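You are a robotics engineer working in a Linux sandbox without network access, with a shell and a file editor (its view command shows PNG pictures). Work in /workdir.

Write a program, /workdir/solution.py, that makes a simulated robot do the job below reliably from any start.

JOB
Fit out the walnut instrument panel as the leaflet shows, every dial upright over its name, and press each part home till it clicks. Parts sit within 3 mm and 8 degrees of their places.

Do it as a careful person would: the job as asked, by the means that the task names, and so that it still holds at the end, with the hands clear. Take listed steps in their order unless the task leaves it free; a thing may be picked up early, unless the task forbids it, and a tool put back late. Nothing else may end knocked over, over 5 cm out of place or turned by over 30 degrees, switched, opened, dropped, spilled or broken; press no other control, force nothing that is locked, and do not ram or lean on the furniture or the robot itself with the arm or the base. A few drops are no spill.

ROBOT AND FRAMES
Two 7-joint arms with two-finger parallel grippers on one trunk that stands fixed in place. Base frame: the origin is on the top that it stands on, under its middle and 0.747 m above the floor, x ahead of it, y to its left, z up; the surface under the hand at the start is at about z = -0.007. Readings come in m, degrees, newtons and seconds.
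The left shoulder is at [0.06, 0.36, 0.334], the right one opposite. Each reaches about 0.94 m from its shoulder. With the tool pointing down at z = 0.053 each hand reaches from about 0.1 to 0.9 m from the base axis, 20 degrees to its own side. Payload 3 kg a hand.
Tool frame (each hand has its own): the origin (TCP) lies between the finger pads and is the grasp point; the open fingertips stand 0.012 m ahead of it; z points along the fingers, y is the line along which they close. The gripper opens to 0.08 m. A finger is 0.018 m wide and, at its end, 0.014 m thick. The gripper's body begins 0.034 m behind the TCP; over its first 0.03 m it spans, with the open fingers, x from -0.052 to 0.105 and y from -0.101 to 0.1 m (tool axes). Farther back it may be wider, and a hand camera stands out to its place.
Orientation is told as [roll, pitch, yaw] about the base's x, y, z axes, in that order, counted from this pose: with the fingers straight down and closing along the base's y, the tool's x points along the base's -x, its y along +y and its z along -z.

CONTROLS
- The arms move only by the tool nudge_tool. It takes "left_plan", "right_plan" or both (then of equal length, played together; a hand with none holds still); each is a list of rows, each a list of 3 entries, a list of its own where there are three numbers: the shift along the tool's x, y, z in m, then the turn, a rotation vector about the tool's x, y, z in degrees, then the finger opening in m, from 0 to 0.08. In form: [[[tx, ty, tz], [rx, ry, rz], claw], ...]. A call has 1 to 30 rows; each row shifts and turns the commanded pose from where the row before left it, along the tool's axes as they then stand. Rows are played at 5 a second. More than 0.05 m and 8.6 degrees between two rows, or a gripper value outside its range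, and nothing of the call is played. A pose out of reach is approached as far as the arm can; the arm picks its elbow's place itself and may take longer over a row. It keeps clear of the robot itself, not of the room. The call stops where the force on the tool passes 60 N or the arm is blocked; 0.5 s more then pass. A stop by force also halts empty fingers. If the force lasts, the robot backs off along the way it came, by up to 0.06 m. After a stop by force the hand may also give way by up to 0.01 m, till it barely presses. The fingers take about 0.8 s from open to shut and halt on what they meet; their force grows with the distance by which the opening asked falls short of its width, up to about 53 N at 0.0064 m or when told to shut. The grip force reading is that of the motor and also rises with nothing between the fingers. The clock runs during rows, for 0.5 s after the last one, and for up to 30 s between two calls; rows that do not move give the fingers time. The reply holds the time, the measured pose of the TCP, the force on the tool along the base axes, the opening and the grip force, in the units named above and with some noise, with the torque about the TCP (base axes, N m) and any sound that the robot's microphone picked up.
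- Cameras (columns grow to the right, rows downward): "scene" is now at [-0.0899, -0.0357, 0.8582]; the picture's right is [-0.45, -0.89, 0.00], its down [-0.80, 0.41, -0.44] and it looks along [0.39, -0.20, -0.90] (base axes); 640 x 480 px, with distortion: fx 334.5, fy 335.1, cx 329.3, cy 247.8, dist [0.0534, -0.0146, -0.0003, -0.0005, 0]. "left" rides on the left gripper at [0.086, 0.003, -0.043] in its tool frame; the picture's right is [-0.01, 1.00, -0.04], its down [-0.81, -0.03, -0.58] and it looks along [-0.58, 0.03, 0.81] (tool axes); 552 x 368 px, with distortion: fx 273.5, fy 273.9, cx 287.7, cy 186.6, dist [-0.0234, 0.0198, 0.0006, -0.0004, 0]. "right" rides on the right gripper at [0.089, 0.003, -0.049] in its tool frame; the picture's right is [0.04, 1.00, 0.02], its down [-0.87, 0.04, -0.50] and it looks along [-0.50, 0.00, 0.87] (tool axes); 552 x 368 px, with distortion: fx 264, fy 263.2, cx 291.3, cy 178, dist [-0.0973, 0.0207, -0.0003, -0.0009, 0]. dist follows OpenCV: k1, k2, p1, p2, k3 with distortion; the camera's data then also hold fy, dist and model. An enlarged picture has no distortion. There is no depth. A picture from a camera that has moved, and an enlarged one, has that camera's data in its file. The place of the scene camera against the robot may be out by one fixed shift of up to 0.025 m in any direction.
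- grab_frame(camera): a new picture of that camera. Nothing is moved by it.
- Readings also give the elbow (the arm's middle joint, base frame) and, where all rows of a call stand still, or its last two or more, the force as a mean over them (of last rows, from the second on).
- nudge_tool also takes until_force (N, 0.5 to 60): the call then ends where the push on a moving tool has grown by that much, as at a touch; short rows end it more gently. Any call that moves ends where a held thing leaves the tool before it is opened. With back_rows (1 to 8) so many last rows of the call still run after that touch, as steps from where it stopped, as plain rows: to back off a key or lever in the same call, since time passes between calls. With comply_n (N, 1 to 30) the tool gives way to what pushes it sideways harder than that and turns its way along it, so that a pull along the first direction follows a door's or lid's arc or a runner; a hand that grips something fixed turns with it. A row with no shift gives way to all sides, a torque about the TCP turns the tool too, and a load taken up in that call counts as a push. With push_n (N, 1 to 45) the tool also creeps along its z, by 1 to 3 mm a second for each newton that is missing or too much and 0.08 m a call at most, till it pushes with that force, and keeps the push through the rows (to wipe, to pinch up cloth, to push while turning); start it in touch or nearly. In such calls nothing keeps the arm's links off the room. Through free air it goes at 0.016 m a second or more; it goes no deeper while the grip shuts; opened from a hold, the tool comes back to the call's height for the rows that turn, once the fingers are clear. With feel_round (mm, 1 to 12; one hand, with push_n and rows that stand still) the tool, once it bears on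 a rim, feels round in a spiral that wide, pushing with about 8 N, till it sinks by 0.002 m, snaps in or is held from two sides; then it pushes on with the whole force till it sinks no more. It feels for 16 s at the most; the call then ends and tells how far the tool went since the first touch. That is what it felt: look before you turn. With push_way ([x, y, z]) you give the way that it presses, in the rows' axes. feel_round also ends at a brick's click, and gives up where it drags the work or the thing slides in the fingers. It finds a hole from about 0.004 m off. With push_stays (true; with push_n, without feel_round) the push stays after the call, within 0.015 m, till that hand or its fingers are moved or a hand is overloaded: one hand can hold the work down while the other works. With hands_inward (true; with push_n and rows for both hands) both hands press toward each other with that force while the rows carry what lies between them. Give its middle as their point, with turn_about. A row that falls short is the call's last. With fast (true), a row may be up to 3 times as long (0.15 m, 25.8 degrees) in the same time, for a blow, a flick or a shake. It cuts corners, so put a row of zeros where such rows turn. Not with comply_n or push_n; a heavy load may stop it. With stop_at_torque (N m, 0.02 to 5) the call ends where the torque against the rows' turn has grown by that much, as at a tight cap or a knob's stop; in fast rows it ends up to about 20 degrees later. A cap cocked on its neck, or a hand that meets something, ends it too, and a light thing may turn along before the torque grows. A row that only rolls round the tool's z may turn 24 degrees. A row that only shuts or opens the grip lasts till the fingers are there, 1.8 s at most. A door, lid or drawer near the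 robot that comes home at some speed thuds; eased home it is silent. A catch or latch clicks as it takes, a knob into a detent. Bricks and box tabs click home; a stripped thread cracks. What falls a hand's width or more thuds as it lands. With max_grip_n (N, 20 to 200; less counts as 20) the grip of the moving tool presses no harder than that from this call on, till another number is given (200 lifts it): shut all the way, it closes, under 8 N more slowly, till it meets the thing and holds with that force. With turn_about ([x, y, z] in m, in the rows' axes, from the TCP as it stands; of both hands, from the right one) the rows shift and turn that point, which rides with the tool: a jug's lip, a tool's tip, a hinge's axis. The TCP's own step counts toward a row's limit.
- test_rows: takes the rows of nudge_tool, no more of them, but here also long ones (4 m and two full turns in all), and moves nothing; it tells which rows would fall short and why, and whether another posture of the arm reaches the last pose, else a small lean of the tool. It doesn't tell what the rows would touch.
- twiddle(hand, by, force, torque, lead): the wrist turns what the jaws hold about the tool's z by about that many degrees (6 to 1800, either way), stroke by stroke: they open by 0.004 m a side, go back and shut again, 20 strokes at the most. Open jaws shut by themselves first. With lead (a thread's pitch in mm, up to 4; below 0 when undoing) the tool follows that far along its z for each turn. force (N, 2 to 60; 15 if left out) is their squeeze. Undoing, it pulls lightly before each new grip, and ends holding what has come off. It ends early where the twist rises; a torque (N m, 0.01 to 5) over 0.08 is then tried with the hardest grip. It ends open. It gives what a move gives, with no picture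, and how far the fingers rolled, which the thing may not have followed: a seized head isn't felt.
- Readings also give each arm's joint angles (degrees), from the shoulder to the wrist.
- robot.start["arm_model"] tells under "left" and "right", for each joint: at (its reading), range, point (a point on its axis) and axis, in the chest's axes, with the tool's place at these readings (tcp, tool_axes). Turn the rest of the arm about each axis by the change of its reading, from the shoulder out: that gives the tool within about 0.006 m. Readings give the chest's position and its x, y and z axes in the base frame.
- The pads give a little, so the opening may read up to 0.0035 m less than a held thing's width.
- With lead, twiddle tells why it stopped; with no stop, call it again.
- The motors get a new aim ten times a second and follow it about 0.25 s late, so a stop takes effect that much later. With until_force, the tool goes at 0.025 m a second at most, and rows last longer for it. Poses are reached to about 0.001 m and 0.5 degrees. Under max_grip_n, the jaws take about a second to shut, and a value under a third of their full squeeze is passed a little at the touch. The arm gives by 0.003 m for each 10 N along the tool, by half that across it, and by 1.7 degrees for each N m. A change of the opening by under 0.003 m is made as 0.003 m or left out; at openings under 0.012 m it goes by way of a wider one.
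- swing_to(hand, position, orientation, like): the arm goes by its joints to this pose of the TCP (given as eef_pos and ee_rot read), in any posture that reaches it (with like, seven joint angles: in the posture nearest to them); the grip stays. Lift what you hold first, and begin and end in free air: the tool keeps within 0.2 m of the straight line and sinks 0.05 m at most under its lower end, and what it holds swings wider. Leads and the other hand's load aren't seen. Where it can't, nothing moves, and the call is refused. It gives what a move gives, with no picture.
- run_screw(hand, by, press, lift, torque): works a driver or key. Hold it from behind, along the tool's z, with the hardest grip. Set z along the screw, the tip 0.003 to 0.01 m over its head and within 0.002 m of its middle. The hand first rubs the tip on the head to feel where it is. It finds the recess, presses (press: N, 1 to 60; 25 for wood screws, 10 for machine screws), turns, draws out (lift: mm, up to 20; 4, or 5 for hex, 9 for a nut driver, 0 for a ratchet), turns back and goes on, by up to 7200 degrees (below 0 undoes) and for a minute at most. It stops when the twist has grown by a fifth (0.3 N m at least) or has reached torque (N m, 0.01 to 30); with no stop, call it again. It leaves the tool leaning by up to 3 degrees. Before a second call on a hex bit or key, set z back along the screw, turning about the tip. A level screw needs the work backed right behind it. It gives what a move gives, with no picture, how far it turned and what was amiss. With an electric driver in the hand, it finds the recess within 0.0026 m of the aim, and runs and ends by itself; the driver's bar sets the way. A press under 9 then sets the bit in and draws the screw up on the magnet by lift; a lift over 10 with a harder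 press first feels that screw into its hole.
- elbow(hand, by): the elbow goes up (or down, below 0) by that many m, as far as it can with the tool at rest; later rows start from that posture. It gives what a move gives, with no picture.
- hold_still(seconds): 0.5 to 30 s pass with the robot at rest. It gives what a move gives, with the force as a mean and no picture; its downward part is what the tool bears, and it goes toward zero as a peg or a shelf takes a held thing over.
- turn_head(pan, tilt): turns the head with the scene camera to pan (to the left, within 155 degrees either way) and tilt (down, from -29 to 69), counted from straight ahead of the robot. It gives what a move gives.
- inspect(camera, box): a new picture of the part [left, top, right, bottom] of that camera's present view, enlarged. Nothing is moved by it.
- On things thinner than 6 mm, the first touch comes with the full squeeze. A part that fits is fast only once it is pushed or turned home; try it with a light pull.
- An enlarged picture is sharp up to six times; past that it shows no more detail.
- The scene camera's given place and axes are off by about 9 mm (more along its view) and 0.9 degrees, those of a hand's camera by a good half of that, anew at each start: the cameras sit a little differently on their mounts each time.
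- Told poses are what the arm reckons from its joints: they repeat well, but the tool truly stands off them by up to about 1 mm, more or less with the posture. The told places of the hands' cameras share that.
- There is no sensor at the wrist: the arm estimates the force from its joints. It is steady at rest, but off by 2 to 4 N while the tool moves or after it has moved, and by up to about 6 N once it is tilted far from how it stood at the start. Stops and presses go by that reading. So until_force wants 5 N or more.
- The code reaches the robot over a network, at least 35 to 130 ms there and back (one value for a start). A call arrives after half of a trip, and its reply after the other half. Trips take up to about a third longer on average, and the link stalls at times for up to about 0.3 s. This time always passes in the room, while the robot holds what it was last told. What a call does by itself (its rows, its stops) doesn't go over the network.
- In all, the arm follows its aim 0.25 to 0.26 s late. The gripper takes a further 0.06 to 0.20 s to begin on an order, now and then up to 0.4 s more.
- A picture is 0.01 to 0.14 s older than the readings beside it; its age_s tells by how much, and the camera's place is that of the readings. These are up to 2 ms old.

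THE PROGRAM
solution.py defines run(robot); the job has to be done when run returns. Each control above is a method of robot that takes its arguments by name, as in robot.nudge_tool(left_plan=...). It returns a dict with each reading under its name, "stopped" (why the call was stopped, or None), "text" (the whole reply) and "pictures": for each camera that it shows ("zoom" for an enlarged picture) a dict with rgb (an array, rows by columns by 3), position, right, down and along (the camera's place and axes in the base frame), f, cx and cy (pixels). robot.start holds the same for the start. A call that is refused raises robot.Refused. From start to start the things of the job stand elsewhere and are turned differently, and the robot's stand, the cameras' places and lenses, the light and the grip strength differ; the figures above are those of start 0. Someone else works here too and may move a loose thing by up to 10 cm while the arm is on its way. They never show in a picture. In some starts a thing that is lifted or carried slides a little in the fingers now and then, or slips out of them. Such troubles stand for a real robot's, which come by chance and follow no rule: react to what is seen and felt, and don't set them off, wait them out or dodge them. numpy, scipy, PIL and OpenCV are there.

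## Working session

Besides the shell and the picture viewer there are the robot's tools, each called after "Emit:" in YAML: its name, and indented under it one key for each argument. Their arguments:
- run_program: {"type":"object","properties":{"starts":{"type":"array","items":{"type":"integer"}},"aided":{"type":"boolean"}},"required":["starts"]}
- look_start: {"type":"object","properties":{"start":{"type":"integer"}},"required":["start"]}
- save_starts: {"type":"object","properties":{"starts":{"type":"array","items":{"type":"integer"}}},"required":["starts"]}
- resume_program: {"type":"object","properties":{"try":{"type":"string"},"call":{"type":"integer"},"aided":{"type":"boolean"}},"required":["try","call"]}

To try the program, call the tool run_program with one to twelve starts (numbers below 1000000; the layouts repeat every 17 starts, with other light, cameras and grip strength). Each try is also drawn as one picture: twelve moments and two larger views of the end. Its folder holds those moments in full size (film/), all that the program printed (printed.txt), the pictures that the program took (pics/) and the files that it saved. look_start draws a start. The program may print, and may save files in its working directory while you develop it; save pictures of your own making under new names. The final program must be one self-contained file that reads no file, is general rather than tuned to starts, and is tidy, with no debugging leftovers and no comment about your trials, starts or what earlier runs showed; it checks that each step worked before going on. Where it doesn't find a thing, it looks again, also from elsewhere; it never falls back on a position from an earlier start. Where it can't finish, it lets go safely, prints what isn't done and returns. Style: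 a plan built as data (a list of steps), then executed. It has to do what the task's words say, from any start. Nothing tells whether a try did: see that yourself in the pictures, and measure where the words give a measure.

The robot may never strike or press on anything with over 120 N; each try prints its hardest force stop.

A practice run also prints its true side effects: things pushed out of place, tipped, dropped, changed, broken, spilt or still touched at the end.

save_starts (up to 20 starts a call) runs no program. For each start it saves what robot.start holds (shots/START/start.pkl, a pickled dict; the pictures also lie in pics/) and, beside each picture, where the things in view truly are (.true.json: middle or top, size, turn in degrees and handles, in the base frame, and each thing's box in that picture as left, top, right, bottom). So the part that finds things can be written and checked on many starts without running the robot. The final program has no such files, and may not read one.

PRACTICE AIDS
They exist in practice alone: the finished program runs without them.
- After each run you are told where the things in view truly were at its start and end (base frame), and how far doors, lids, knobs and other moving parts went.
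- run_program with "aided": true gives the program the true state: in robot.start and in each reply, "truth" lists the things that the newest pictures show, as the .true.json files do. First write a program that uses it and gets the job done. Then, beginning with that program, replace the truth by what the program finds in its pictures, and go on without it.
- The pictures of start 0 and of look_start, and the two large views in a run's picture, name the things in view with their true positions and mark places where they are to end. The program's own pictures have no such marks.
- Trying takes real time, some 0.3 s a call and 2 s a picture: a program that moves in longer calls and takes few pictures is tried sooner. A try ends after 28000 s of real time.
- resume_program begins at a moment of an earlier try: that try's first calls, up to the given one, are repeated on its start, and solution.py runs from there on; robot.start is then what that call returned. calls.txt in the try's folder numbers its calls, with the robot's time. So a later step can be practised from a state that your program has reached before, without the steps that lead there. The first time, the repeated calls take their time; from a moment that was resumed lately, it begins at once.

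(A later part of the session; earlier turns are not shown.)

```bash
cd /workdir && cat dev/src/20_arms.py dev/src/30_panel.py
```

```text
# ---------------------------------------------------------------- arms

OPEN = 0.08
TOUCH = 8.0
SIGHT = np.array([-0.375, 0.0, 0.927])      # tool axes: the middle of what a hand camera sees past the fingers


class Arms:
    """Moves the hands along straight lines and takes their pictures."""

    def __init__(self, robot):
        self.robot = robot
        self.reading = robot.start
        self.aim = {hand: self.pose(hand) for hand in HANDS}
        self.opening = dict.fromkeys(HANDS, OPEN)
        self.mount = {hand: np.zeros(6) for hand in HANDS}
        chest = np.array(robot.start["chest position"])
        self.limb = {hand: Limb(robot.start["arm_model"][hand], chest) for hand in HANDS}
        self.eye = {}
        for hand in HANDS:
            position, axes = self.pose(hand)
            self.eye[hand] = (robot.start["pictures"][hand]["position"] - position) @ axes

    def pose(self, hand):
        roll, pitch, yaw = self.reading[f"{hand}_ee_rot"]
        return np.array(self.reading[f"{hand}_eef_pos"]), tool_axes(yaw, pitch, roll)

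    def joints(self, hand):
        return np.array(self.reading[f"{hand}_joint angles"])

    def width(self, hand):
        return self.reading[f"{hand}_grip_width"]

    def force(self, hand):
        return np.array(self.reading[f"{hand}_contact_force"])

    def heard(self, word):
        return word in self.reading["text"]

    def row(self, hand, start, end):
        shift, turn = composed(inverted(start), end)
        return [shift.tolist(), Rotation.from_matrix(turn).as_rotvec(degrees=True).tolist(), self.opening[hand]]

    def rows(self, hand, legs, step):
        """Rows that lead along the legs (a pose or a list of poses each), easing in and out of each."""
        rows = []
        now = self.aim[hand]
        for leg in legs:
            points, frames = map(np.array, zip(now, *(leg if isinstance(leg, list) else [leg])))
            turns = Rotation.from_matrix(frames)
            lengths = np.maximum(np.linalg.norm(np.diff(points, axis=0), axis=1) / step,
                                 np.degrees((turns[:-1].inv() * turns[1:]).magnitude()) / 8.0)
            marks = np.r_[0, np.cumsum(lengths + 1e-6)]
            shares = np.ones(1) if marks[-1] < 0.6 else np.r_[0.5, np.ones(int(marks[-1])), 0.5]
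            for mark in np.minimum(np.cumsum(shares) / shares.sum(), 1) * marks[-1]:
                pose = np.array([np.interp(mark, marks, column) for column in points.T]), Slerp(marks, turns)(mark).as_matrix()
                rows.append(self.row(hand, now, pose))
                now = pose
        return rows

    def rest(self, hand, count):
        return [[[0.0] * 3, [0.0] * 3, self.opening[hand]]] * count

    def play(self, hand, rows, goal=None, **options):
        """Plays rows and keeps track of the commanded pose; tells whether they ran through."""
        for first in range(0, len(rows), 30):
            self.reading = self.robot.nudge_tool(**{f"{hand}_plan": rows[first:first + 30]}, **options)
            if self.reading["stopped"] or self.heard("out of reach"):
                self.aim[hand] = self.pose(hand)
                return False
        position, axes = self.aim[hand] = self.pose(hand)
        if goal is not None and np.linalg.norm(position - goal[0]) < 3 * MM:
            turn = Rotation.from_matrix(axes.T @ goal[1]).as_rotvec()
            self.aim[hand] = (position + goal[0]) / 2, axes @ turn_about(turn / 2)
        return True

    def move(self, hand, *legs, step=0.045, settle=0, **options):
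        goal = legs[-1][-1] if isinstance(legs[-1], list) else legs[-1]
        return self.play(hand, self.rows(hand, legs, step) + self.rest(hand, settle), goal, **options)

    def feel(self, hand, *legs):
        """Moves slowly and stops at a touch; tells how far above its goal the tool stayed."""
        self.move(hand, *legs, step=0.005, until_force=TOUCH)
        return self.pose(hand)[0][2] - legs[-1][0][2]

    def grip(self, hand, opening):
        self.opening[hand] = opening
        self.play(hand, self.rest(hand, 1), self.aim[hand])

    def reaches(self, hand, poses):
        rows = [self.row(hand, *pair) for pair in zip([self.aim[hand], *poses], poses)]
        return "every row is in reach" in self.robot.test_rows(**{f"{hand}_plan": rows})["text"]

    def raise_elbow(self, hand):
        """Brings the elbow back up where it has sagged to one side."""
        posture = self.limb[hand].posture(self.aim[hand])
        if posture is not None and np.linalg.norm(posture[0] - self.reading[f"{hand}_elbow"]) > 0.12:
            self.reading = self.robot.elbow(hand=hand, by=0.3)
            self.aim[hand] = self.pose(hand)

    def sighting(self, hand, target, distance, axes):
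        """The pose from which the hand's camera sees the target at this distance."""
        return target - axes @ (self.eye[hand] + distance * SIGHT), axes

    def picture(self, hand):
        return self.noted(hand, self.robot.grab_frame(camera=hand)["pictures"][hand])

    def enlarged(self, hand, points):
        """An enlarged picture that holds these points."""
        start = self.robot.start
        lens = Lens(start["pictures"][hand], self.mount[hand])
        roll, pitch, yaw = start[f"{hand}_ee_rot"]
        position, axes = self.pose(hand)
        pixels = lens.project((points - position) @ axes @ tool_axes(yaw, pitch, roll).T + start[f"{hand}_eef_pos"])
        pixels = np.clip(pixels, 0, lens.size)
        half = np.maximum(np.ptp(pixels, axis=0), lens.size / 6) / 2
        middle = np.clip((pixels.min(0) + pixels.max(0)) / 2, half, lens.size - half)
        box = [int(round(edge)) for edge in (*(middle - half), *(middle + half))]
        return self.noted(hand, self.robot.inspect(camera=hand, box=box)["pictures"]["zoom"])

    def noted(self, hand, picture):
        return View(picture, self.mount[hand], hand, self.pose(hand), self.width(hand))


# ---------------------------------------------------------------- the panel
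# On the panel, u runs to the right, v towards the dials' tops and w up from its face.

PANEL_SIZE = (440, 170)
PANEL_HEIGHT = 70.6
DIAL_SEATS = [(u, 46) for u in (-152, -76, 0, 76, 152)]
JEWEL_SEATS = [(u, -8) for u in (-190, -114, -38, 38, 114, 190)]
ROCKER_SEATS = [(u, -53) for u in (-114, -57, 57, 114)]
CHOKE_SEAT = (0, -53)
KNOB_SEATS = [(-174, -53), (174, -53)]
HOLES = {**dict.fromkeys(DIAL_SEATS, circle(26.25)), **dict.fromkeys(JEWEL_SEATS, circle(5.75, count=32)),
         **dict.fromkeys(ROCKER_SEATS, rectangle(18.9, 28.5, count=10)), CHOKE_SEAT: circle(7.25, count=32)}


@dataclass
class Panel:
    origin: np.ndarray
    yaw: float
    scale: float

    @property
    def table(self):
        return self.origin[2] - PANEL_HEIGHT * self.scale * MM

    def at(self, u, v, w=0.0):
        local = np.stack(np.broadcast_arrays(u, v, w), -1)
        return self.origin + local @ turn_z(self.yaw).T * self.scale * MM

    def local(self, points):
        return (points - self.origin) @ turn_z(self.yaw) / (self.scale * MM)

    def covers(self, points, margin=0.0):
        return (np.abs(self.local(points)[..., :2]) < np.array(PANEL_SIZE) / 2 + margin).all(-1)

    def rim(self, seat):
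        return placed(HOLES[seat], self.at(*seat), turn_z(self.yaw), self.scale)


def level_grid(x_range, y_range, height, cell):
    x, y = np.meshgrid(np.arange(*x_range, cell), np.arange(*y_range, cell), indexing="ij")
    return np.stack([x, y, np.full_like(x, height)], -1)


def spot_panel(view):
    """The panel's rough place in one view, by the red of its wood round the dials' holes, and a score."""
    cell, height = 0.003, 0.065
    grid = level_grid((0.0, 0.75), (-0.85, 0.85), height, cell)
    colours = view.colours(grid, 0.8)
    red = (colours[..., 0] - colours[..., 1]) / (colours[..., 0] + colours[..., 1] + 10)
    red = np.clip(red - cv2.GaussianBlur(red, (0, 0), 12), -0.05, 0.05) * view.shows(grid)
    red = (red + np.random.default_rng(0).normal(0, 0.003, red.shape)).astype(np.float32)
    window = level_grid((-0.15, 0.15), (-0.27, 0.27), 0.0, cell)
    best = (-1.0, None)
    for yaw, scale in itertools.product(np.arange(-114, -65, 2.0), np.arange(0.86, 1.17, 0.025)):
        u, v, _ = np.moveaxis(Panel(np.zeros(3), yaw, scale).local(window), -1, 0)
        wood = (np.abs(u) < PANEL_SIZE[0] / 2) & (np.abs(v) < PANEL_SIZE[1] / 2)
        for seat in DIAL_SEATS:
            wood &= np.hypot(u - seat[0], v - seat[1]) > 25
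        wood = wood.astype(np.float32)
        scores = cv2.matchTemplate(red, wood - cv2.GaussianBlur(wood, (0, 0), 12), cv2.TM_CCOEFF_NORMED)
        at = np.unravel_index(scores.argmax(), scores.shape)
        if scores[at] > best[0]:
            best = float(scores[at]), Panel(grid[at] - window[0, 0], yaw, scale)
    return best


def sight_holes(view, panel, doubt):
    """Where the view shows each hole, given a panel whose place may be out by `doubt` metres."""
    seats = [seat for seat in HOLES if view.shows(panel.rim(seat)[:, :3], 6).all()]
    if len(seats) < 3:
        return []
    edges = Edges(view)
    middle = np.mean([panel.at(*seat) for seat in seats], 0)
    size = view.pixel_size(middle)
    shift, _ = Edges(view, 1.5).slide(np.vstack([panel.rim(seat)[::2] for seat in seats]), min(doubt / size, 36))
    offset = view.on_level(view.project(middle) + shift, middle[2]) - middle
    near = Panel(panel.origin + offset, panel.yaw, panel.scale)
    found = [(seat, *edges.centre(near.rim(seat), near.at(*seat), 1 + doubt / size / 5)) for seat in seats]
    return [(seat, pixel) for seat, pixel, share in found if share > 0.5]


def adjust(panel, mounts, views, doubt):
    """Fits the panel's place and scale and the cameras' mounts to the holes that the views show."""
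    sightings = [(view, sight_holes(view, panel, doubt)) for view in views]
    sightings = [(view, *map(np.array, zip(*found))) for view, found in sightings if found]
    if not sightings:
        raise Trouble("the panel's holes cannot be made out")

    def unpack(values):
        return Panel(values[:3], values[3], values[4]), dict(zip(HANDS, values[5:].reshape(2, 6)))

    def misses(values):
        trial, mount = unpack(values)
        result = [values[5:] / np.tile([0.02] * 3 + [0.04] * 3, 2), [(values[2] - 0.065) / 0.1]]
        for view, seats, pixels in sightings:
            view.correct(mount[view.hand])
            points = trial.at(*seats.T)
            size = view.pixel_size(points.mean(0)) / MM
            result.append(((view.project(points) - pixels) * size / np.hypot(1, size)).ravel())
        return np.concatenate(result)

    start = np.r_[panel.origin, panel.yaw, panel.scale, mounts["left"], mounts["right"]]
    fit = least_squares(misses, start, loss="soft_l1", f_scale=0.2, x_scale="jac")
    fit = least_squares(misses, fit.x, loss="cauchy", f_scale=0.3, x_scale="jac")
    panel, found = unpack(fit.x)
    mounts.update(found)
    for view in views:
        view.correct(mounts[view.hand])
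    hands = np.concatenate([[view.hand] * 2 * len(seats) for view, seats, _ in sightings])
    good = np.abs(fit.fun[13:]) < 0.5
    return panel, {hand: int(good[hands == hand].sum() // 2) for hand in HANDS}
```

```bash
cd /workdir && cat dev/src/32_fit.py dev/src/33_search.py dev/src/35_stereo.py
```

```text
# ---------------------------------------------------------------- measuring a part

def polygon(piece, pixels):
    """Which of a piece's points make up its outline in a picture, in order."""
    return np.arange(len(pixels)) if piece.flat else cv2.convexHull(pixels.astype(np.float32), returnPoints=False).ravel()


def fill(image, pixels, value):
    cv2.fillPoly(image, [np.round(16 * np.clip(pixels, -2000, 2000)).astype(np.int32)], value, shift=4)


def visible_outline(pieces, pose, scale, view):
    """Rows of a point and a direction along the edges of a part that the view shows."""
    covered = np.zeros(view.size[::-1], np.uint8)
    rows = []
    for piece in pieces[::-1]:
        points = pose[0] + piece.points @ pose[1].T * scale * MM
        points = points[polygon(piece, view.project(points))]
        sides = np.roll(points, -1, 0) - points
        marks = np.r_[0, np.cumsum(np.linalg.norm(sides, axis=1))]
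        along = np.arange(0.4 * MM, marks[-1], 1.2 * MM)
        side = np.searchsorted(marks, along) - 1
        samples = points[side] + unit(sides[side]) * (along - marks[side])[:, None]
        rows.append(np.hstack([samples, unit(sides[side])])[look_up(covered, view.project(samples)) == 0])
        fill(covered, view.project(points), 255)
    return np.vstack(rows)
def measure(pieces, guess, scale, view, reach, frame=np.eye(3)):
    """The pose near the guess in which the pieces lie best on a view's edges, and the share of their outline found.

    `reach` tells how far the guess may be out: millimetres along the frame's axes, then degrees about them.
    """
    edges, reach = Edges(view, 1.2), np.array(reach, float)

    def shifted(pose, change):
        return pose[0] + frame @ change[:3] * MM, turn_about(frame @ np.radians(change[3:])) @ pose[1]

    def traced(state):
        pose = shifted(guess, state)
        outline = visible_outline(pieces, pose, scale, view)
        return pose, outline[view.shows(outline[:, :3])]

    def scanned(state, spans, step):
        pose, outline = traced(state)
        outline = outline[::len(outline) // 250 + 1]
        local = np.hstack([moved(outline[:, :3], inverted(pose)) / MM, outline[:, 3:] @ pose[1]])
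        changes = np.array(list(itertools.product(*(np.linspace(-span, span, 2 * int(span / step) + 1) * (span >= step)
                                                    for span in spans))))
        support = edges.support(*edges.drawn(np.array([placed(local, *shifted(pose, change), 1) for change in changes])))
        return state + changes[np.argmax(support - 0.02 * (((state + changes) / (reach + 1e-3)) ** 2).sum(1))]

    state = np.zeros(6)
    if len(traced(state)[1]) < 20:
        return guess, 0.0
    wide = reach * (reach >= 2)
    state = scanned(state, wide * [1, 1, 1, 0, 0, 0], max(1.5 * view.pixel_size(guess[0]) / MM, 0.3))
    state = scanned(state, wide * [0, 0, 0, 1, 1, 1], 1.0)
    for pixel_reach in (6, 4, 3, 3):
        pose, outline = traced(state)
        pixels, normals = edges.drawn(outline)
        offsets, weights = edges.nearest(pixels, normals, pixel_reach)
        local = moved(outline[:, :3], inverted(pose))
        slopes = np.column_stack([((view.project(moved(local, shifted(pose, change))) - pixels) * normals).sum(1) / 0.01
                                  for change in 0.01 * np.eye(6)])
        prior, change = 1 / (reach / 6 + 1e-4) ** 2, np.zeros(6)
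        for _ in range(4):
            trust = weights / (1 + ((offsets - slopes @ change) / (pixel_reach / 4)) ** 2)
            change = np.linalg.solve((slopes.T * trust) @ slopes + np.diag(prior), (slopes.T * trust) @ offsets - prior * state)
        state = state + change
    return shifted(guess, state), float(np.mean((weights > 0.15) & (np.abs(offsets - slopes @ change) < 1.5)))




# ---------------------------------------------------------------- finding the parts

CELL = 1.25     # nominal millimetres in a cell of a map of the bench
CHANNELS = {"shade": slice(0, 1), "cast": slice(1, 4), "edge": slice(4, 6), "colour": slice(6, 9)}


def hue(colours):
    red, green, blue = np.moveaxis(np.array(colours, float), -1, 0)
    return np.degrees(np.arctan2(np.sqrt(3) * (green - blue), 2 * red - green - blue))


def traits(colours):
    """Per cell, whatever the light: the fine shading, the colour's cast and the direction of an edge."""
    light = cv2.GaussianBlur(np.log(colours + 25), (0, 0), 0.6)
    grey = light.mean(-1)
    down, across = np.gradient(light, axis=(0, 1))
    a, b, mixed = (down * down).sum(-1), (across * across).sum(-1), (down * across).sum(-1)
    edge = np.dstack([a - b, 2 * mixed]) / (a + b + 0.06 ** 2)[..., None]
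    return np.dstack([grey - cv2.GaussianBlur(grey, (0, 0), 2.5), light - grey[..., None], edge, colours]).astype(np.float32)


def painted(kind, yaw):
    """A part as seen from straight above, with four pixels to a cell."""
    half = int(np.hypot(*kind.points[:, :2].T).max() / CELL) + 3
    image = np.full((8 * half + 4, 8 * half + 4, 3), kind.ground, np.uint8)
    for piece in kind.pieces:
        pixels = ((piece.points @ turn_z(yaw).T)[:, 1::-1] / CELL + half) * 4 + 1.5
        fill(image, pixels[polygon(piece, pixels)], piece.colour)
    return image


def dial_turned(kind, pose, scale, view):
    """The pose of a dial turned so that its printing agrees with the view, and how well it agrees."""
    def detail(colours):
        light = ndimage.gaussian_filter1d(np.log(colours + 25.0), 1.5, axis=1, mode="wrap")
        return unit((light - ndimage.gaussian_filter1d(light, 60, axis=1, mode="wrap")).reshape(-1)).reshape(light.shape)

    rings = np.array([arc(radius, DIAL_FACE, 0, 359.5, 720) for radius in np.arange(7, 22.6, 0.5)])
    image = painted(kind, 0)
    printed = detail(look_up(cv2.GaussianBlur(image, (0, 0), 0.8), rings[..., 1::-1] * 4 / CELL + (len(image) - 1) / 2))
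    seen = detail(view.colours(moved(rings * scale * MM, pose)))
    agreement = np.fft.irfft((np.fft.rfft(seen, axis=1) * np.fft.rfft(printed, axis=1).conj()).sum((0, 2)))
    return spun(pose, agreement.argmax() / 2), float(agreement.max())


def portrait(kind, yaw):
    small = cv2.resize(painted(kind, yaw), None, fx=0.25, fy=0.25, interpolation=cv2.INTER_AREA).astype(np.float32)
    return traits(cv2.GaussianBlur(small, (0, 0), 0.5))


def bench_map(views, grid):
    """The traits on a level grid, mostly from the views that look straight down on each cell."""
    total, weights = 0.0, 1e-12
    for view in views:
        weight = ndimage.binary_erosion(view.shows(grid), iterations=2) * unit(view.position - grid)[..., 2] ** 30
        total, weights = total + traits(view.colours(grid, 0.6)) * weight[..., None], weights + weight[..., None]
    return (total / weights).astype(np.float32)


def likeness(bench, pattern, cues):
    """How well a portrait matches the map round each cell, up to about 1."""
    def match(channels, method):
        return cv2.matchTemplate(bench[..., channels].copy(), pattern[..., channels].copy(), method)

    scores = [match(CHANNELS[cue], cv2.TM_CCOEFF_NORMED) for cue in cues]
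    scores.append(np.tanh(1.2 * match(CHANNELS["edge"], cv2.TM_CCORR) / np.sum(pattern[..., CHANNELS["edge"]] ** 2)))
    return np.pad(np.prod(np.maximum(scores, 0), 0) ** (1 / len(scores)), len(pattern) // 2)


def sightings(kind, bench, grid, count=14):
    """The places where a part of this kind may stand, as (score, middle of its top, turn on the grid)."""
    yaws = np.arange(0, max(kind.symmetry, 1), 12.0)
    scores = np.array([likeness(bench, portrait(kind, yaw), kind.cues) for yaw in yaws])
    best = scores.max(0)
    peaks = np.argwhere((best == ndimage.maximum_filter(best, 15)) & (best > 0.3))
    found = []
    for peak in sorted(map(tuple, peaks), key=lambda peak: -best[peak])[:count]:
        score, yaw = best[peak], yaws[scores[:, peak[0], peak[1]].argmax()]
        if kind.tint:
            row, column = np.round(peak + turn_z(yaw)[:2, 1] * kind.tint[1] / CELL).astype(int)
            colour = bench[row - 2:row + 3, column - 2:column + 3, CHANNELS["colour"]].mean((0, 1))
            score *= np.exp(-(wrap(hue(colour) - hue(kind.tint[0])) / 60) ** 2)
        found.append((float(score), grid[peak], yaw))
    return sorted(found, key=lambda sighting: -sighting[0])


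@dataclass(eq=False)
class Part:
    kind: Kind
    pose: tuple     # the middle of its top, and its axes

    def body(self, scale):
        return moved(self.kind.points * scale * MM, self.pose)


def located(part, scale, view, reach):
    """The true pose of a part that stands within `reach` millimetres of its supposed place, and how sure that is."""
    kind = part.kind
    pose, share = measure(kind.head, part.pose, scale, view, (reach, reach, 0, 0, 0, 10 * (kind.symmetry == 180)))
    if kind.symmetry == 360:
        pose, agreement = dial_turned(kind, pose, scale, view)
        share = min(share, agreement)
    return pose, share


def best_view(views, point):
    """The view that looks most steeply down on a point."""
    ring = point + arc(0.03, 0, count=8)
    return max(views, key=lambda view: view.shows(ring).mean() + unit(view.position - point)[2])


def find_parts(kinds, views, panel, u_range, v_range):
    """The parts that stand in a region beside the panel, one for each entry of `kinds` as far as they are seen."""
    plane = level_grid(u_range, v_range, 0, CELL)
    seen = []
    for height in {kind.stands for kind in kinds}:
        grid = panel.at(plane[..., 0], plane[..., 1], height - 2 - PANEL_HEIGHT)
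        bench = bench_map(views, grid)
        for kind in {kind for kind in kinds if kind.stands == height}:
            seen += [(score, Part(kind, (top + 2 * panel.scale * MM * UP, turn_z(panel.yaw + yaw))))
                     for score, top, yaw in sightings(kind, bench, grid) if not panel.covers(top, 10)]
    sites, scores, choices = [], np.zeros((len(kinds), len(seen))), {}
    for score, part in sorted(seen, key=lambda sighting: -sighting[0]):
        site = next((index for index, first in enumerate(sites)
                     if apart(first.pose[0], part.pose[0]) < max(first.kind.radius, part.kind.radius, 15) * MM), len(sites))
        sites += [part] * (site == len(sites))
        for row, kind in enumerate(kinds):
            if kind is part.kind and score > max(scores[row, site], 0.4):
                scores[row, site], choices[row, site] = score, part
    parts = [choices[pair] for pair in zip(*linear_sum_assignment(-scores)) if pair in choices]
    for part in parts:
        part.pose, _ = located(part, panel.scale, best_view(views, part.pose[0]), 2.5)
    return parts


def find_blocks(parts, views, panel):
    """The wooden blocks in which these parts stand, by their outlines."""
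    blocks = []
    for kind, holes in BLOCK_HOLES.items():
        tops = [np.r_[part.pose[0][:2], panel.table + kind.stands * panel.scale * MM]
                for part in parts if part.kind in BLOCK_HOLDS[kind]]
        if tops:
            view, outline = best_view(views, np.mean(tops, 0)), rectangle(*np.ptp(kind.points, axis=0)[:2])
            poses = [(top - axes @ hole * panel.scale * MM, axes)
                     for axes in map(turn_z, np.arange(0, 360, 1.5)) for top in tops for hole in holes]
            edges = Edges(view, 1.5)
            support = edges.support(*edges.drawn(np.array([placed(outline, *pose, panel.scale) for pose in poses])))
            blocks.append(Part(kind, poses[support.argmax()]))
    return blocks


# ---------------------------------------------------------------- what stands on the bench

def contrast(view):
    """The picture's fine detail, whatever the exposure."""
    light = np.log(view.smooth(0.8) + 25)
    return light - cv2.GaussianBlur(light, (0, 0), 2.5)


def pixel_grid(view):
    return np.stack(np.meshgrid(*map(np.arange, view.size)), -1).astype(float)


def edge_points(view, others, table):
    """Points in the room for the edges of a view: each at the height where the other views agree."""
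    rays = view.rays(pixel_grid(view))
    detail = contrast(view)
    energy = np.sqrt(cv2.blur((detail ** 2).mean(-1), (3, 3)))
    usable = ndimage.binary_erosion(view.past_fingers(rays), iterations=6) & (rays[..., 2] < -0.5)
    usable &= energy > max(0.012, 2.5 * np.median(energy))
    rows, columns = (3 * index for index in np.nonzero(usable[::3, ::3]))
    down, across = (step.ravel() for step in np.mgrid[-4:5:2, -4:5:2])
    window = rows[:, None] + down, columns[:, None] + across
    patch = unit(detail[window].reshape(len(rows), -1))
    fan = rays[rows[:, None] + [0, 1, 0], columns[:, None] + [0, 0, 1]]
    fan = fan / -fan[..., 2:]
    above = view.position[2] - table
    drops = 1 / np.linspace(1 / (above + 0.02), 1 / (above - 0.33), 90)
    scores = np.full((len(others), len(drops), len(rows)), np.nan, np.float32)
    for score, other in zip(scores, others):
        image = contrast(other)
        shown = ndimage.binary_erosion(other.past_fingers(other.rays(pixel_grid(other))), iterations=5).astype(np.float32)
        for index, drop in enumerate(drops):
            pixels = other.project(view.position + fan * drop).astype(np.float32)
            inside = look_up(shown, pixels[:, 0]) > 0.5
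            middle, below, beside = np.moveaxis(pixels[inside, :, None], 1, 0)
            seen = look_up(image, middle + down[:, None] * (below - middle) + across[:, None] * (beside - middle))
            score[index, inside] = np.einsum("ij,ij->i", unit(seen.reshape(len(seen), 75)), patch[inside])
    ranked = -np.sort(-np.nan_to_num(scores, nan=0.45), axis=0)
    merit = ranked[:3].mean(0)
    best = merit.argmax(0)
    rival = np.where(np.abs(np.arange(len(drops))[:, None] - best) > 4, merit, -1).max(0)
    sure = (merit.max(0) > 0.7) & (1 - merit.max(0) < 0.7 * (1 - rival))
    return (view.position + fan[:, 0] * drops[best, None])[sure]


def standing_points(views, table):
    """Points on whatever rises above the table, each found from at least two views."""
    clouds = []
    for view in views:
        others = sorted(views, key=lambda other: np.linalg.norm(other.position - view.position))
        others = [other for other in others if np.linalg.norm(other.position - view.position) > 0.03][:4]
        points = edge_points(view, others, table)
        clouds.append(points[points[:, 2] > table + 0.012])
    points = np.vstack(clouds)
    counts = [cKDTree(cloud).query_ball_point(points, 0.012, return_length=True) for cloud in clouds]
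    return points[(np.array(counts) >= 3).sum(0) >= 2]
```

```bash
cd /workdir && cat dev/src/40_room.py dev/src/50_plan.py
```

```text
# ---------------------------------------------------------------- free room
# A body is an array of points; it stands for their outline from above, filled up to the highest of them.

WALL = 0.425        # metres behind the middle of the panel
TALLEST = 0.3       # nothing on the bench is taller


def shoulder_bodies(limbs):
    outline = np.array([[0.078, 0.035, 0.1], [0.05, 0.075, 0.1], [0, 0.1, 0.1], [-0.16, 0.1, 0.1]])
    return [limb.shoulder + np.vstack([outline, outline * [1, -1, 1]]) for limb in limbs]


def panel_bodies(panel):
    """The panel, its stand and the wall behind them."""
    bodies = [corners(*PANEL_SIZE, 0), corners(466, 146, 0), corners(486, 198, 10 - PANEL_HEIGHT),
              corners(3000, 600, 1000, 300 + WALL / panel.scale / MM)]
    bodies += [corners(22, 24, 9, 39.5) + [u, 0, 0] for u in (-222.5, 222.5)]
    bodies += [arc(3, KNOB.mouth) + [*seat, 0] for seat in KNOB_SEATS]
    return [panel.at(*body.T) for body in bodies]


def leaflet_plane(points, panel):
    """The pose of the sheet that leans behind the panel (x along its foot, y up its face), and the points on it."""
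    u, v, w = panel.local(points).T
    behind = points[(np.abs(u) < 300) & (v > 100) & (v < 380) & (w > -10)]
    if len(behind) < 100:
        raise Trouble("the leaflet cannot be made out")
    trials = np.random.default_rng(0).choice(behind, (300, 3))
    normals = unit(np.cross(trials[:, 1] - trials[:, 0], trials[:, 2] - trials[:, 0]))
    close = np.abs(behind @ normals.T - (trials[:, 0] * normals).sum(1)) < 0.004
    sheet = behind[close[:, np.argmax(close.sum(0) * (np.abs(normals @ turn_z(panel.yaw)[:, 1]) > 0.5))]]
    middle = sheet.mean(0)
    normal = np.linalg.svd(sheet - middle, full_matrices=False)[2][2]
    normal = normal * np.sign(normal[2])
    along = unit(np.cross(UP, normal))
    slope = np.cross(normal, along)
    return (middle - slope * (middle[2] - panel.table) / slope[2], np.column_stack([along, slope, normal])), sheet


def leaflet_bodies(points, views, panel):
    """The leaflet as a flight of steps; its sides lie where the white of the paper ends."""
    pose, sheet = leaflet_plane(points, panel)
    sides = []
    for rough, inward in zip(np.percentile(moved(sheet, inverted(pose))[:, 0], [1, 99]), (1, -1)):
        strip = level_grid((rough - 0.03, rough + 0.03), (0.03, 0.17), 0, MM)
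        grid = moved(strip, pose)
        steps = sum(np.gradient(np.log(view.colours(grid).mean(-1) + 25), axis=0) * view.shows(grid) for view in views)
        sides.append(strip[np.argmax(inward * steps.sum(1)), 0, 0] - inward * 2 * MM)
    length = np.ptp(sides) / np.sqrt(2) + 0.01
    back = moved(np.array([[x, length, -0.01] for x in sides]), pose) * [1, 1, 0]
    return [np.vstack([moved(np.array([[x, y, 2 * MM] for x in sides]), pose), back]) for y in np.arange(0, length, 0.004)]


def clutter_bodies(points, known):
    """Posts for those of the points that belong to none of the known bodies."""
    posts = np.unique(points[points[:, 2] < TALLEST].round(2), axis=0).tolist()
    for body in known:
        hull = cv2.convexHull(body[:, :2].astype(np.float32))
        posts = [post for post in posts if cv2.pointPolygonTest(hull, post[:2], True) < -0.03]
    return [post + arc(0.018, 0.02, count=8) for post in posts]


class Room:
    """How high things stand over each spot of the bench, once for each of a series of margins round them."""

    CORNER, SPACING, SHAPE = np.array([-0.3, -1.3]), 0.002, (750, 1300)
    WIDENINGS = (3, 3, 5, 5, 9)                     # these add up to margins of 2, 4, 8, 12 and 20 mm
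    CROWDING = (np.inf, 3.0, 1.5, 0.6, 0.25)        # what it costs to come within each of them

    def __init__(self, floor, bodies):
        heights = np.full(self.SHAPE, floor, np.float32)
        for body in sorted(bodies, key=lambda body: body[:, 2].max()):
            hull = cv2.convexHull(((body[:, :2] - self.CORNER) / self.SPACING).astype(np.float32))
            fill(heights, hull[:, 0, ::-1], float(body[:, 2].max()))
        self.bare = heights <= floor + MM
        self.layers = []
        for size in self.WIDENINGS:
            heights = cv2.dilate(heights, cv2.getStructuringElement(cv2.MORPH_ELLIPSE, (size, size)))
            self.layers.append(heights.ravel())

    def cells(self, points):
        return np.ravel_multi_index(np.round((points[:, :2] - self.CORNER) / self.SPACING).astype(int).T, self.SHAPE, mode="clip")

    def gaps(self, points):
        """How far each point is from the nearest thing, as seen from above."""
        return cv2.distanceTransform(self.bare.astype(np.uint8), cv2.DIST_L2, 5).ravel()[self.cells(points)] * self.SPACING

    def depths(self, points):
        """For each margin: how far the points would have to rise to be clear."""
        cells = self.cells(points)
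        return np.array([(layer[cells] - points[:, 2]).max() for layer in self.layers])

    def crowding(self, points):
        return float(np.max(self.CROWDING, where=self.depths(points) > 0, initial=0))

    def lift(self, points):
        """How far the points should rise to pass by, with room to spare where that is cheap."""
        depths = self.depths(points) + 0.018
        return max(depths[1], min(depths[-1], depths[1] + 0.15), 0)


def level_route(limb, start, goal):
    """Poses from start to goal that keep off the arm's own shoulder and turn the way the wrist allows."""
    ends = np.array([limb.flange(pose) - limb.shoulder for pose in (start, goal)])[:, :2]
    angles = np.array([tool_angles(pose[1]) for pose in (start, goal)])
    easy = -45 * np.sign(limb.shoulder[1])
    angles[:, 0] = easy + wrap(angles[:, 0] - bearing(ends) - easy)
    count = int(max(np.linalg.norm(ends[1] - ends[0]) / 0.015, np.ptp(angles, axis=0).max() / 6)) + 2
    radii = np.minimum(np.linalg.norm(ends, axis=1), 0.36)
    poses = []
    for share in np.linspace(0, 1, count):
        blend = np.array([1 - share, share])
        spot = blend @ ends
        spot = unit(spot) * max(np.linalg.norm(spot), blend @ radii)
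        yaw, pitch, roll = blend @ angles
        axes = tool_axes(yaw + bearing(spot), pitch, roll)
        position = np.r_[limb.shoulder[:2] + spot + limb.length * axes[:2, 2], blend @ [start[0][2], goal[0][2]]]
        poses.append((position, axes))
    return poses


def arched(poses, lifts):
    """The poses raised into one arch that gives each at least its lift."""
    heights = np.array([pose[0][2] for pose in poses])
    needed = ndimage.maximum_filter1d(np.where(np.array(lifts) > 0, heights + lifts, 0), 5)
    needed = np.maximum(needed, heights)
    arch = np.minimum(np.maximum.accumulate(needed), np.maximum.accumulate(needed[::-1])[::-1])
    return [raised(pose, lift) for pose, lift in zip(poses, arch - heights)]


# ---------------------------------------------------------------- choosing poses

def shell(low, high, spacing):
    """Points on the faces of a box."""
    grid = np.stack(np.meshgrid(*(np.linspace(a, b, int((b - a) / spacing) + 2) for a, b in zip(low, high))), -1)
    return grid[((grid == low) | (grid == high)).any(-1)]


class Hand:
    """A gripper at one opening, with what it holds: the room it takes up and the poses that suit it."""

    def __init__(self, arms, name, opening, load=()):
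        self.limb = arms.limb[name]
        y, eye = opening / 2 / MM, arms.eye[name] / MM
        half = np.vstack([shell((-9, y, -8), (9, y + 15, 12), 4),
                          shell((-10.5, y + 8, -17), (10.5, y + 21, -8), 6),
                          shell((-10.5, y + 10, -35), (10.5, y + 27, -17), 6),
                          shell((-23, 0, -115), (23, 103, -31), 9),
                          shell((-53, 0, -86), (0, 18, -44), 9),
                          shell((0, 0, -100), (eye[0] + 28, 21, eye[2] + 11), 9),
                          shell((-34, 0, -150), (34, 90, -108), 15),
                          *(arc(47, z, 0, 180, 10) for z in range(-280, -100, 25))]) * MM
        self.points = np.vstack([half, half * [1, -1, 1], *load])

    def bulk(self, pose, posture):
        """Points on the gripper and under the forearm."""
        points = moved(self.points, pose)
        if posture is None:
            return points
        elbow, wrist, _ = posture
        ring = np.vstack([arc(0.06, -0.03, count=16) * [1, 1.9, 1], arc(0.035, -0.065, count=8) * [1, 2.4, 1]])
        ring = ring @ turn_z(bearing(elbow - wrist)).T
        forearm = np.vstack([wrist + share * (elbow - wrist) + ring for share in (0, 0.15, 0.3, 0.5)])
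        return np.vstack([points, forearm[apart(forearm, self.limb.shoulder) > 0.22]])

    def strain(self, room, pose):
        """What speaks against a pose: 0 for an easy one with room all round, infinite for an impossible one."""
        radius = apart(self.limb.flange(pose), self.limb.shoulder)
        posture = self.limb.posture(pose) if 0.285 < radius < 0.78 else None
        if posture is None:
            return np.inf
        slack = self.limb.slack(posture[2])
        if slack[6] < 12 or slack[3:].min() < 5:
            return np.inf
        worries = [(0.34 - radius) / 0.012, (radius - 0.7) / 0.03, (40 - slack[6]) / 10]
        return np.maximum(worries, 0).sum() + room.crowding(self.bulk(pose, posture))

    def route(self, room, start, goal):
        """The legs of a way that rises, passes over everything and comes straight down on the goal."""
        def arch(*stops):
            poses = [pose for pair in zip(stops, stops[1:]) for pose in level_route(self.limb, *pair)]
            return arched(poses, [room.lift(self.bulk(pose, self.limb.posture(pose))) for pose in poses])

        def crown(poses):
            return max(pose[0][2] for pose in poses)

        poses = arch(start, goal)
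        if crown(poses) > max(crown([start, goal]) + 0.05, 0.25):
            detour = arch(start, *(self.limb.drawn_in(pose, 0.45) for pose in (start, goal)), goal)
            poses = detour if crown(detour) < crown(poses) - 0.03 else poses
        return [poses[0], poses, goal]


LEANS = (0, 8, 16, 23, 30, 35, 40, 45, -8, -15, -22)
TO_TAKE, TO_LET_GO = 0.011, 0.006       # how much wider than a part the fingers open


@dataclass
class Transfer:
    """One way to take a part and set it down elsewhere."""
    cost: float
    hand: str
    part: Part
    goal: tuple     # the part's pose as it is let go
    grip: tuple     # the tool's pose in the part's own frame
    spin: float     # how far the grip is turned about the part when it is taken
    width: float
    opening: float


def lowest_edge(axes):
    """From the TCP to the middle of the fingertips' lowest edge, or of their ends where those lie level."""
    return axes @ [-0.009 * np.sign(axes[2, 0]) * (abs(axes[2, 0]) > 0.05), 0, 0.012]


def grip_at(depth, turn, lean, roll=0.0):
    axes = tool_axes(turn, lean, roll)
    return (-depth - lowest_edge(axes)[2]) * UP, axes


def seat_pose(kind, seat, panel, short=0.0):
    """The pose of a part in its seat, `short` nominal millimetres from home."""
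    return panel.at(*seat, kind.seated + short), turn_z(panel.yaw)


class Planner:
    """Weighs the ways to move one part, in a room that does not hold it."""

    def __init__(self, arms, room, panel, kind):
        self.arms, self.room, self.panel, self.kind = arms, room, panel, kind
        self.scale = panel.scale * MM

    def width(self, turn):
        return np.ptp(self.kind.points @ turn_z(turn)[:, 1]) * self.scale

    def transfers(self, part, goals, styles, leans=LEANS):
        """For each hand and grip, the easiest way to one of the goals, which are (cost, pose).

        A style is (cost, nominal depth, roll, skew); the closing fingers turn a part square that they meet askew.
        """
        spins = np.arange(0, 360, self.kind.symmetry or 15)
        turns = np.arange(0, max(self.kind.symmetry, 1), 90 if self.kind.symmetry == 180 else 15)
        least, best = min([cost for cost, _ in goals], default=np.inf), 1e9
        for (extra, depth, roll, skew), name, turn in itertools.product(sorted(styles), HANDS, turns):
            width = self.width(turn)
            opening = min(self.width(turn + skew) + TO_TAKE, OPEN)
            taking, leaving = Hand(self.arms, name, opening), Hand(self.arms, name, width + TO_LET_GO)
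            for lean in leans:
                awkward = extra + abs(lean) / 14
                if least + awkward > best + 1.5:
                    continue
                grip = grip_at(depth * self.scale, turn, lean, roll)
                picks = self.feasible(taking, grip, [(0, part.pose)], spins + skew)
                sets = self.feasible(leaving, grip, goals, spins) if picks else []
                now = tool_angles(self.arms.aim[name][1])[0]
                ways = [(first + second + (abs(wrap(here - now)) + abs(wrap(there - here))) / 250, spin, goal)
                        for (first, here, spin, _), (second, there, _, goal) in itertools.product(picks, sets)]
                if ways:
                    cost, spin, goal = min(ways, key=lambda way: way[0])
                    best = min(best, cost + awkward)
                    yield Transfer(cost + awkward, name, part, goal, grip, spin, width, opening)

    def feasible(self, hand, grip, places, spins):
        """The cost, the tool's yaw, the spin and the part's pose for each place and spin that the hand can reach."""
        found = []
        for (extra, pose), spin in itertools.product(places, spins):
            tool = composed(spun(pose, spin), grip)
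            cost = extra + hand.strain(self.room, tool)
            if np.isfinite(cost):
                found.append((cost, bearing(-tool[1][:, 0]), spin, spun(pose, spin)))
        return found

    def to_seat(self, part, seat):
        """Where its neighbours leave the fingers no room, a part is let go with only its stem in the hole."""
        kind = self.kind
        goals = [(0, seat_pose(kind, seat, self.panel, kind.left_to_press))]
        goals += [(2, seat_pose(kind, seat, self.panel, 7))] * (kind is not KNOB)
        return sorted(self.transfers(part, goals, [(0, kind.held, 0, 0)]), key=lambda way: way.cost)

    def free_spots(self, count):
        """Places on the table, well clear of everything and handy for both arms."""
        spots = level_grid((0.25, 0.56), (-0.7, 0.7), self.panel.table + self.kind.length * self.scale, 0.02).reshape(-1, 3)
        spots = spots[np.abs(self.panel.local(spots)[:, 0]) < 470]
        reach = np.array([np.abs(apart(spots, limb.shoulder) - 0.47) for limb in self.arms.limb.values()])
        gaps = self.room.gaps(spots)
        merit = np.where(gaps > self.kind.radius * self.scale + 0.025, np.minimum(gaps, 0.1) - 0.2 * reach.min(0), -np.inf)
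        for _ in range(count):
            if np.isfinite(merit.max()):
                yield spots[merit.argmax()]
                merit[apart(spots, spots[merit.argmax()]) < 0.15] = -np.inf

    def by_way_of_table(self, part, seat):
        """Ways to set the part down where it can be taken afresh; their costs include the way on to the seat."""
        kind, goals = self.kind, []
        for spot, yaw in itertools.product(self.free_spots(5), np.arange(0, max(kind.symmetry, 1), kind.symmetry / 4 or 1)):
            stop = Part(kind, (spot, turn_z(self.panel.yaw + yaw)))
            goals += [(way.cost, stop.pose) for way in self.to_seat(stop, seat)[:1]]
        skews = (0, -12, 12, -24, 24) if kind.symmetry == 180 else (0,)
        styles = [(abs(skew) / 24 + extra, kind.held - less, roll, skew)
                  for skew in skews for extra, less, roll in ((0, 0, 0), (0.5, 4, 0), (2, 4, -9), (2, 4, 9))]
        return sorted(self.transfers(part, goals, styles, LEANS + (52, 60)), key=lambda way: way.cost)
```

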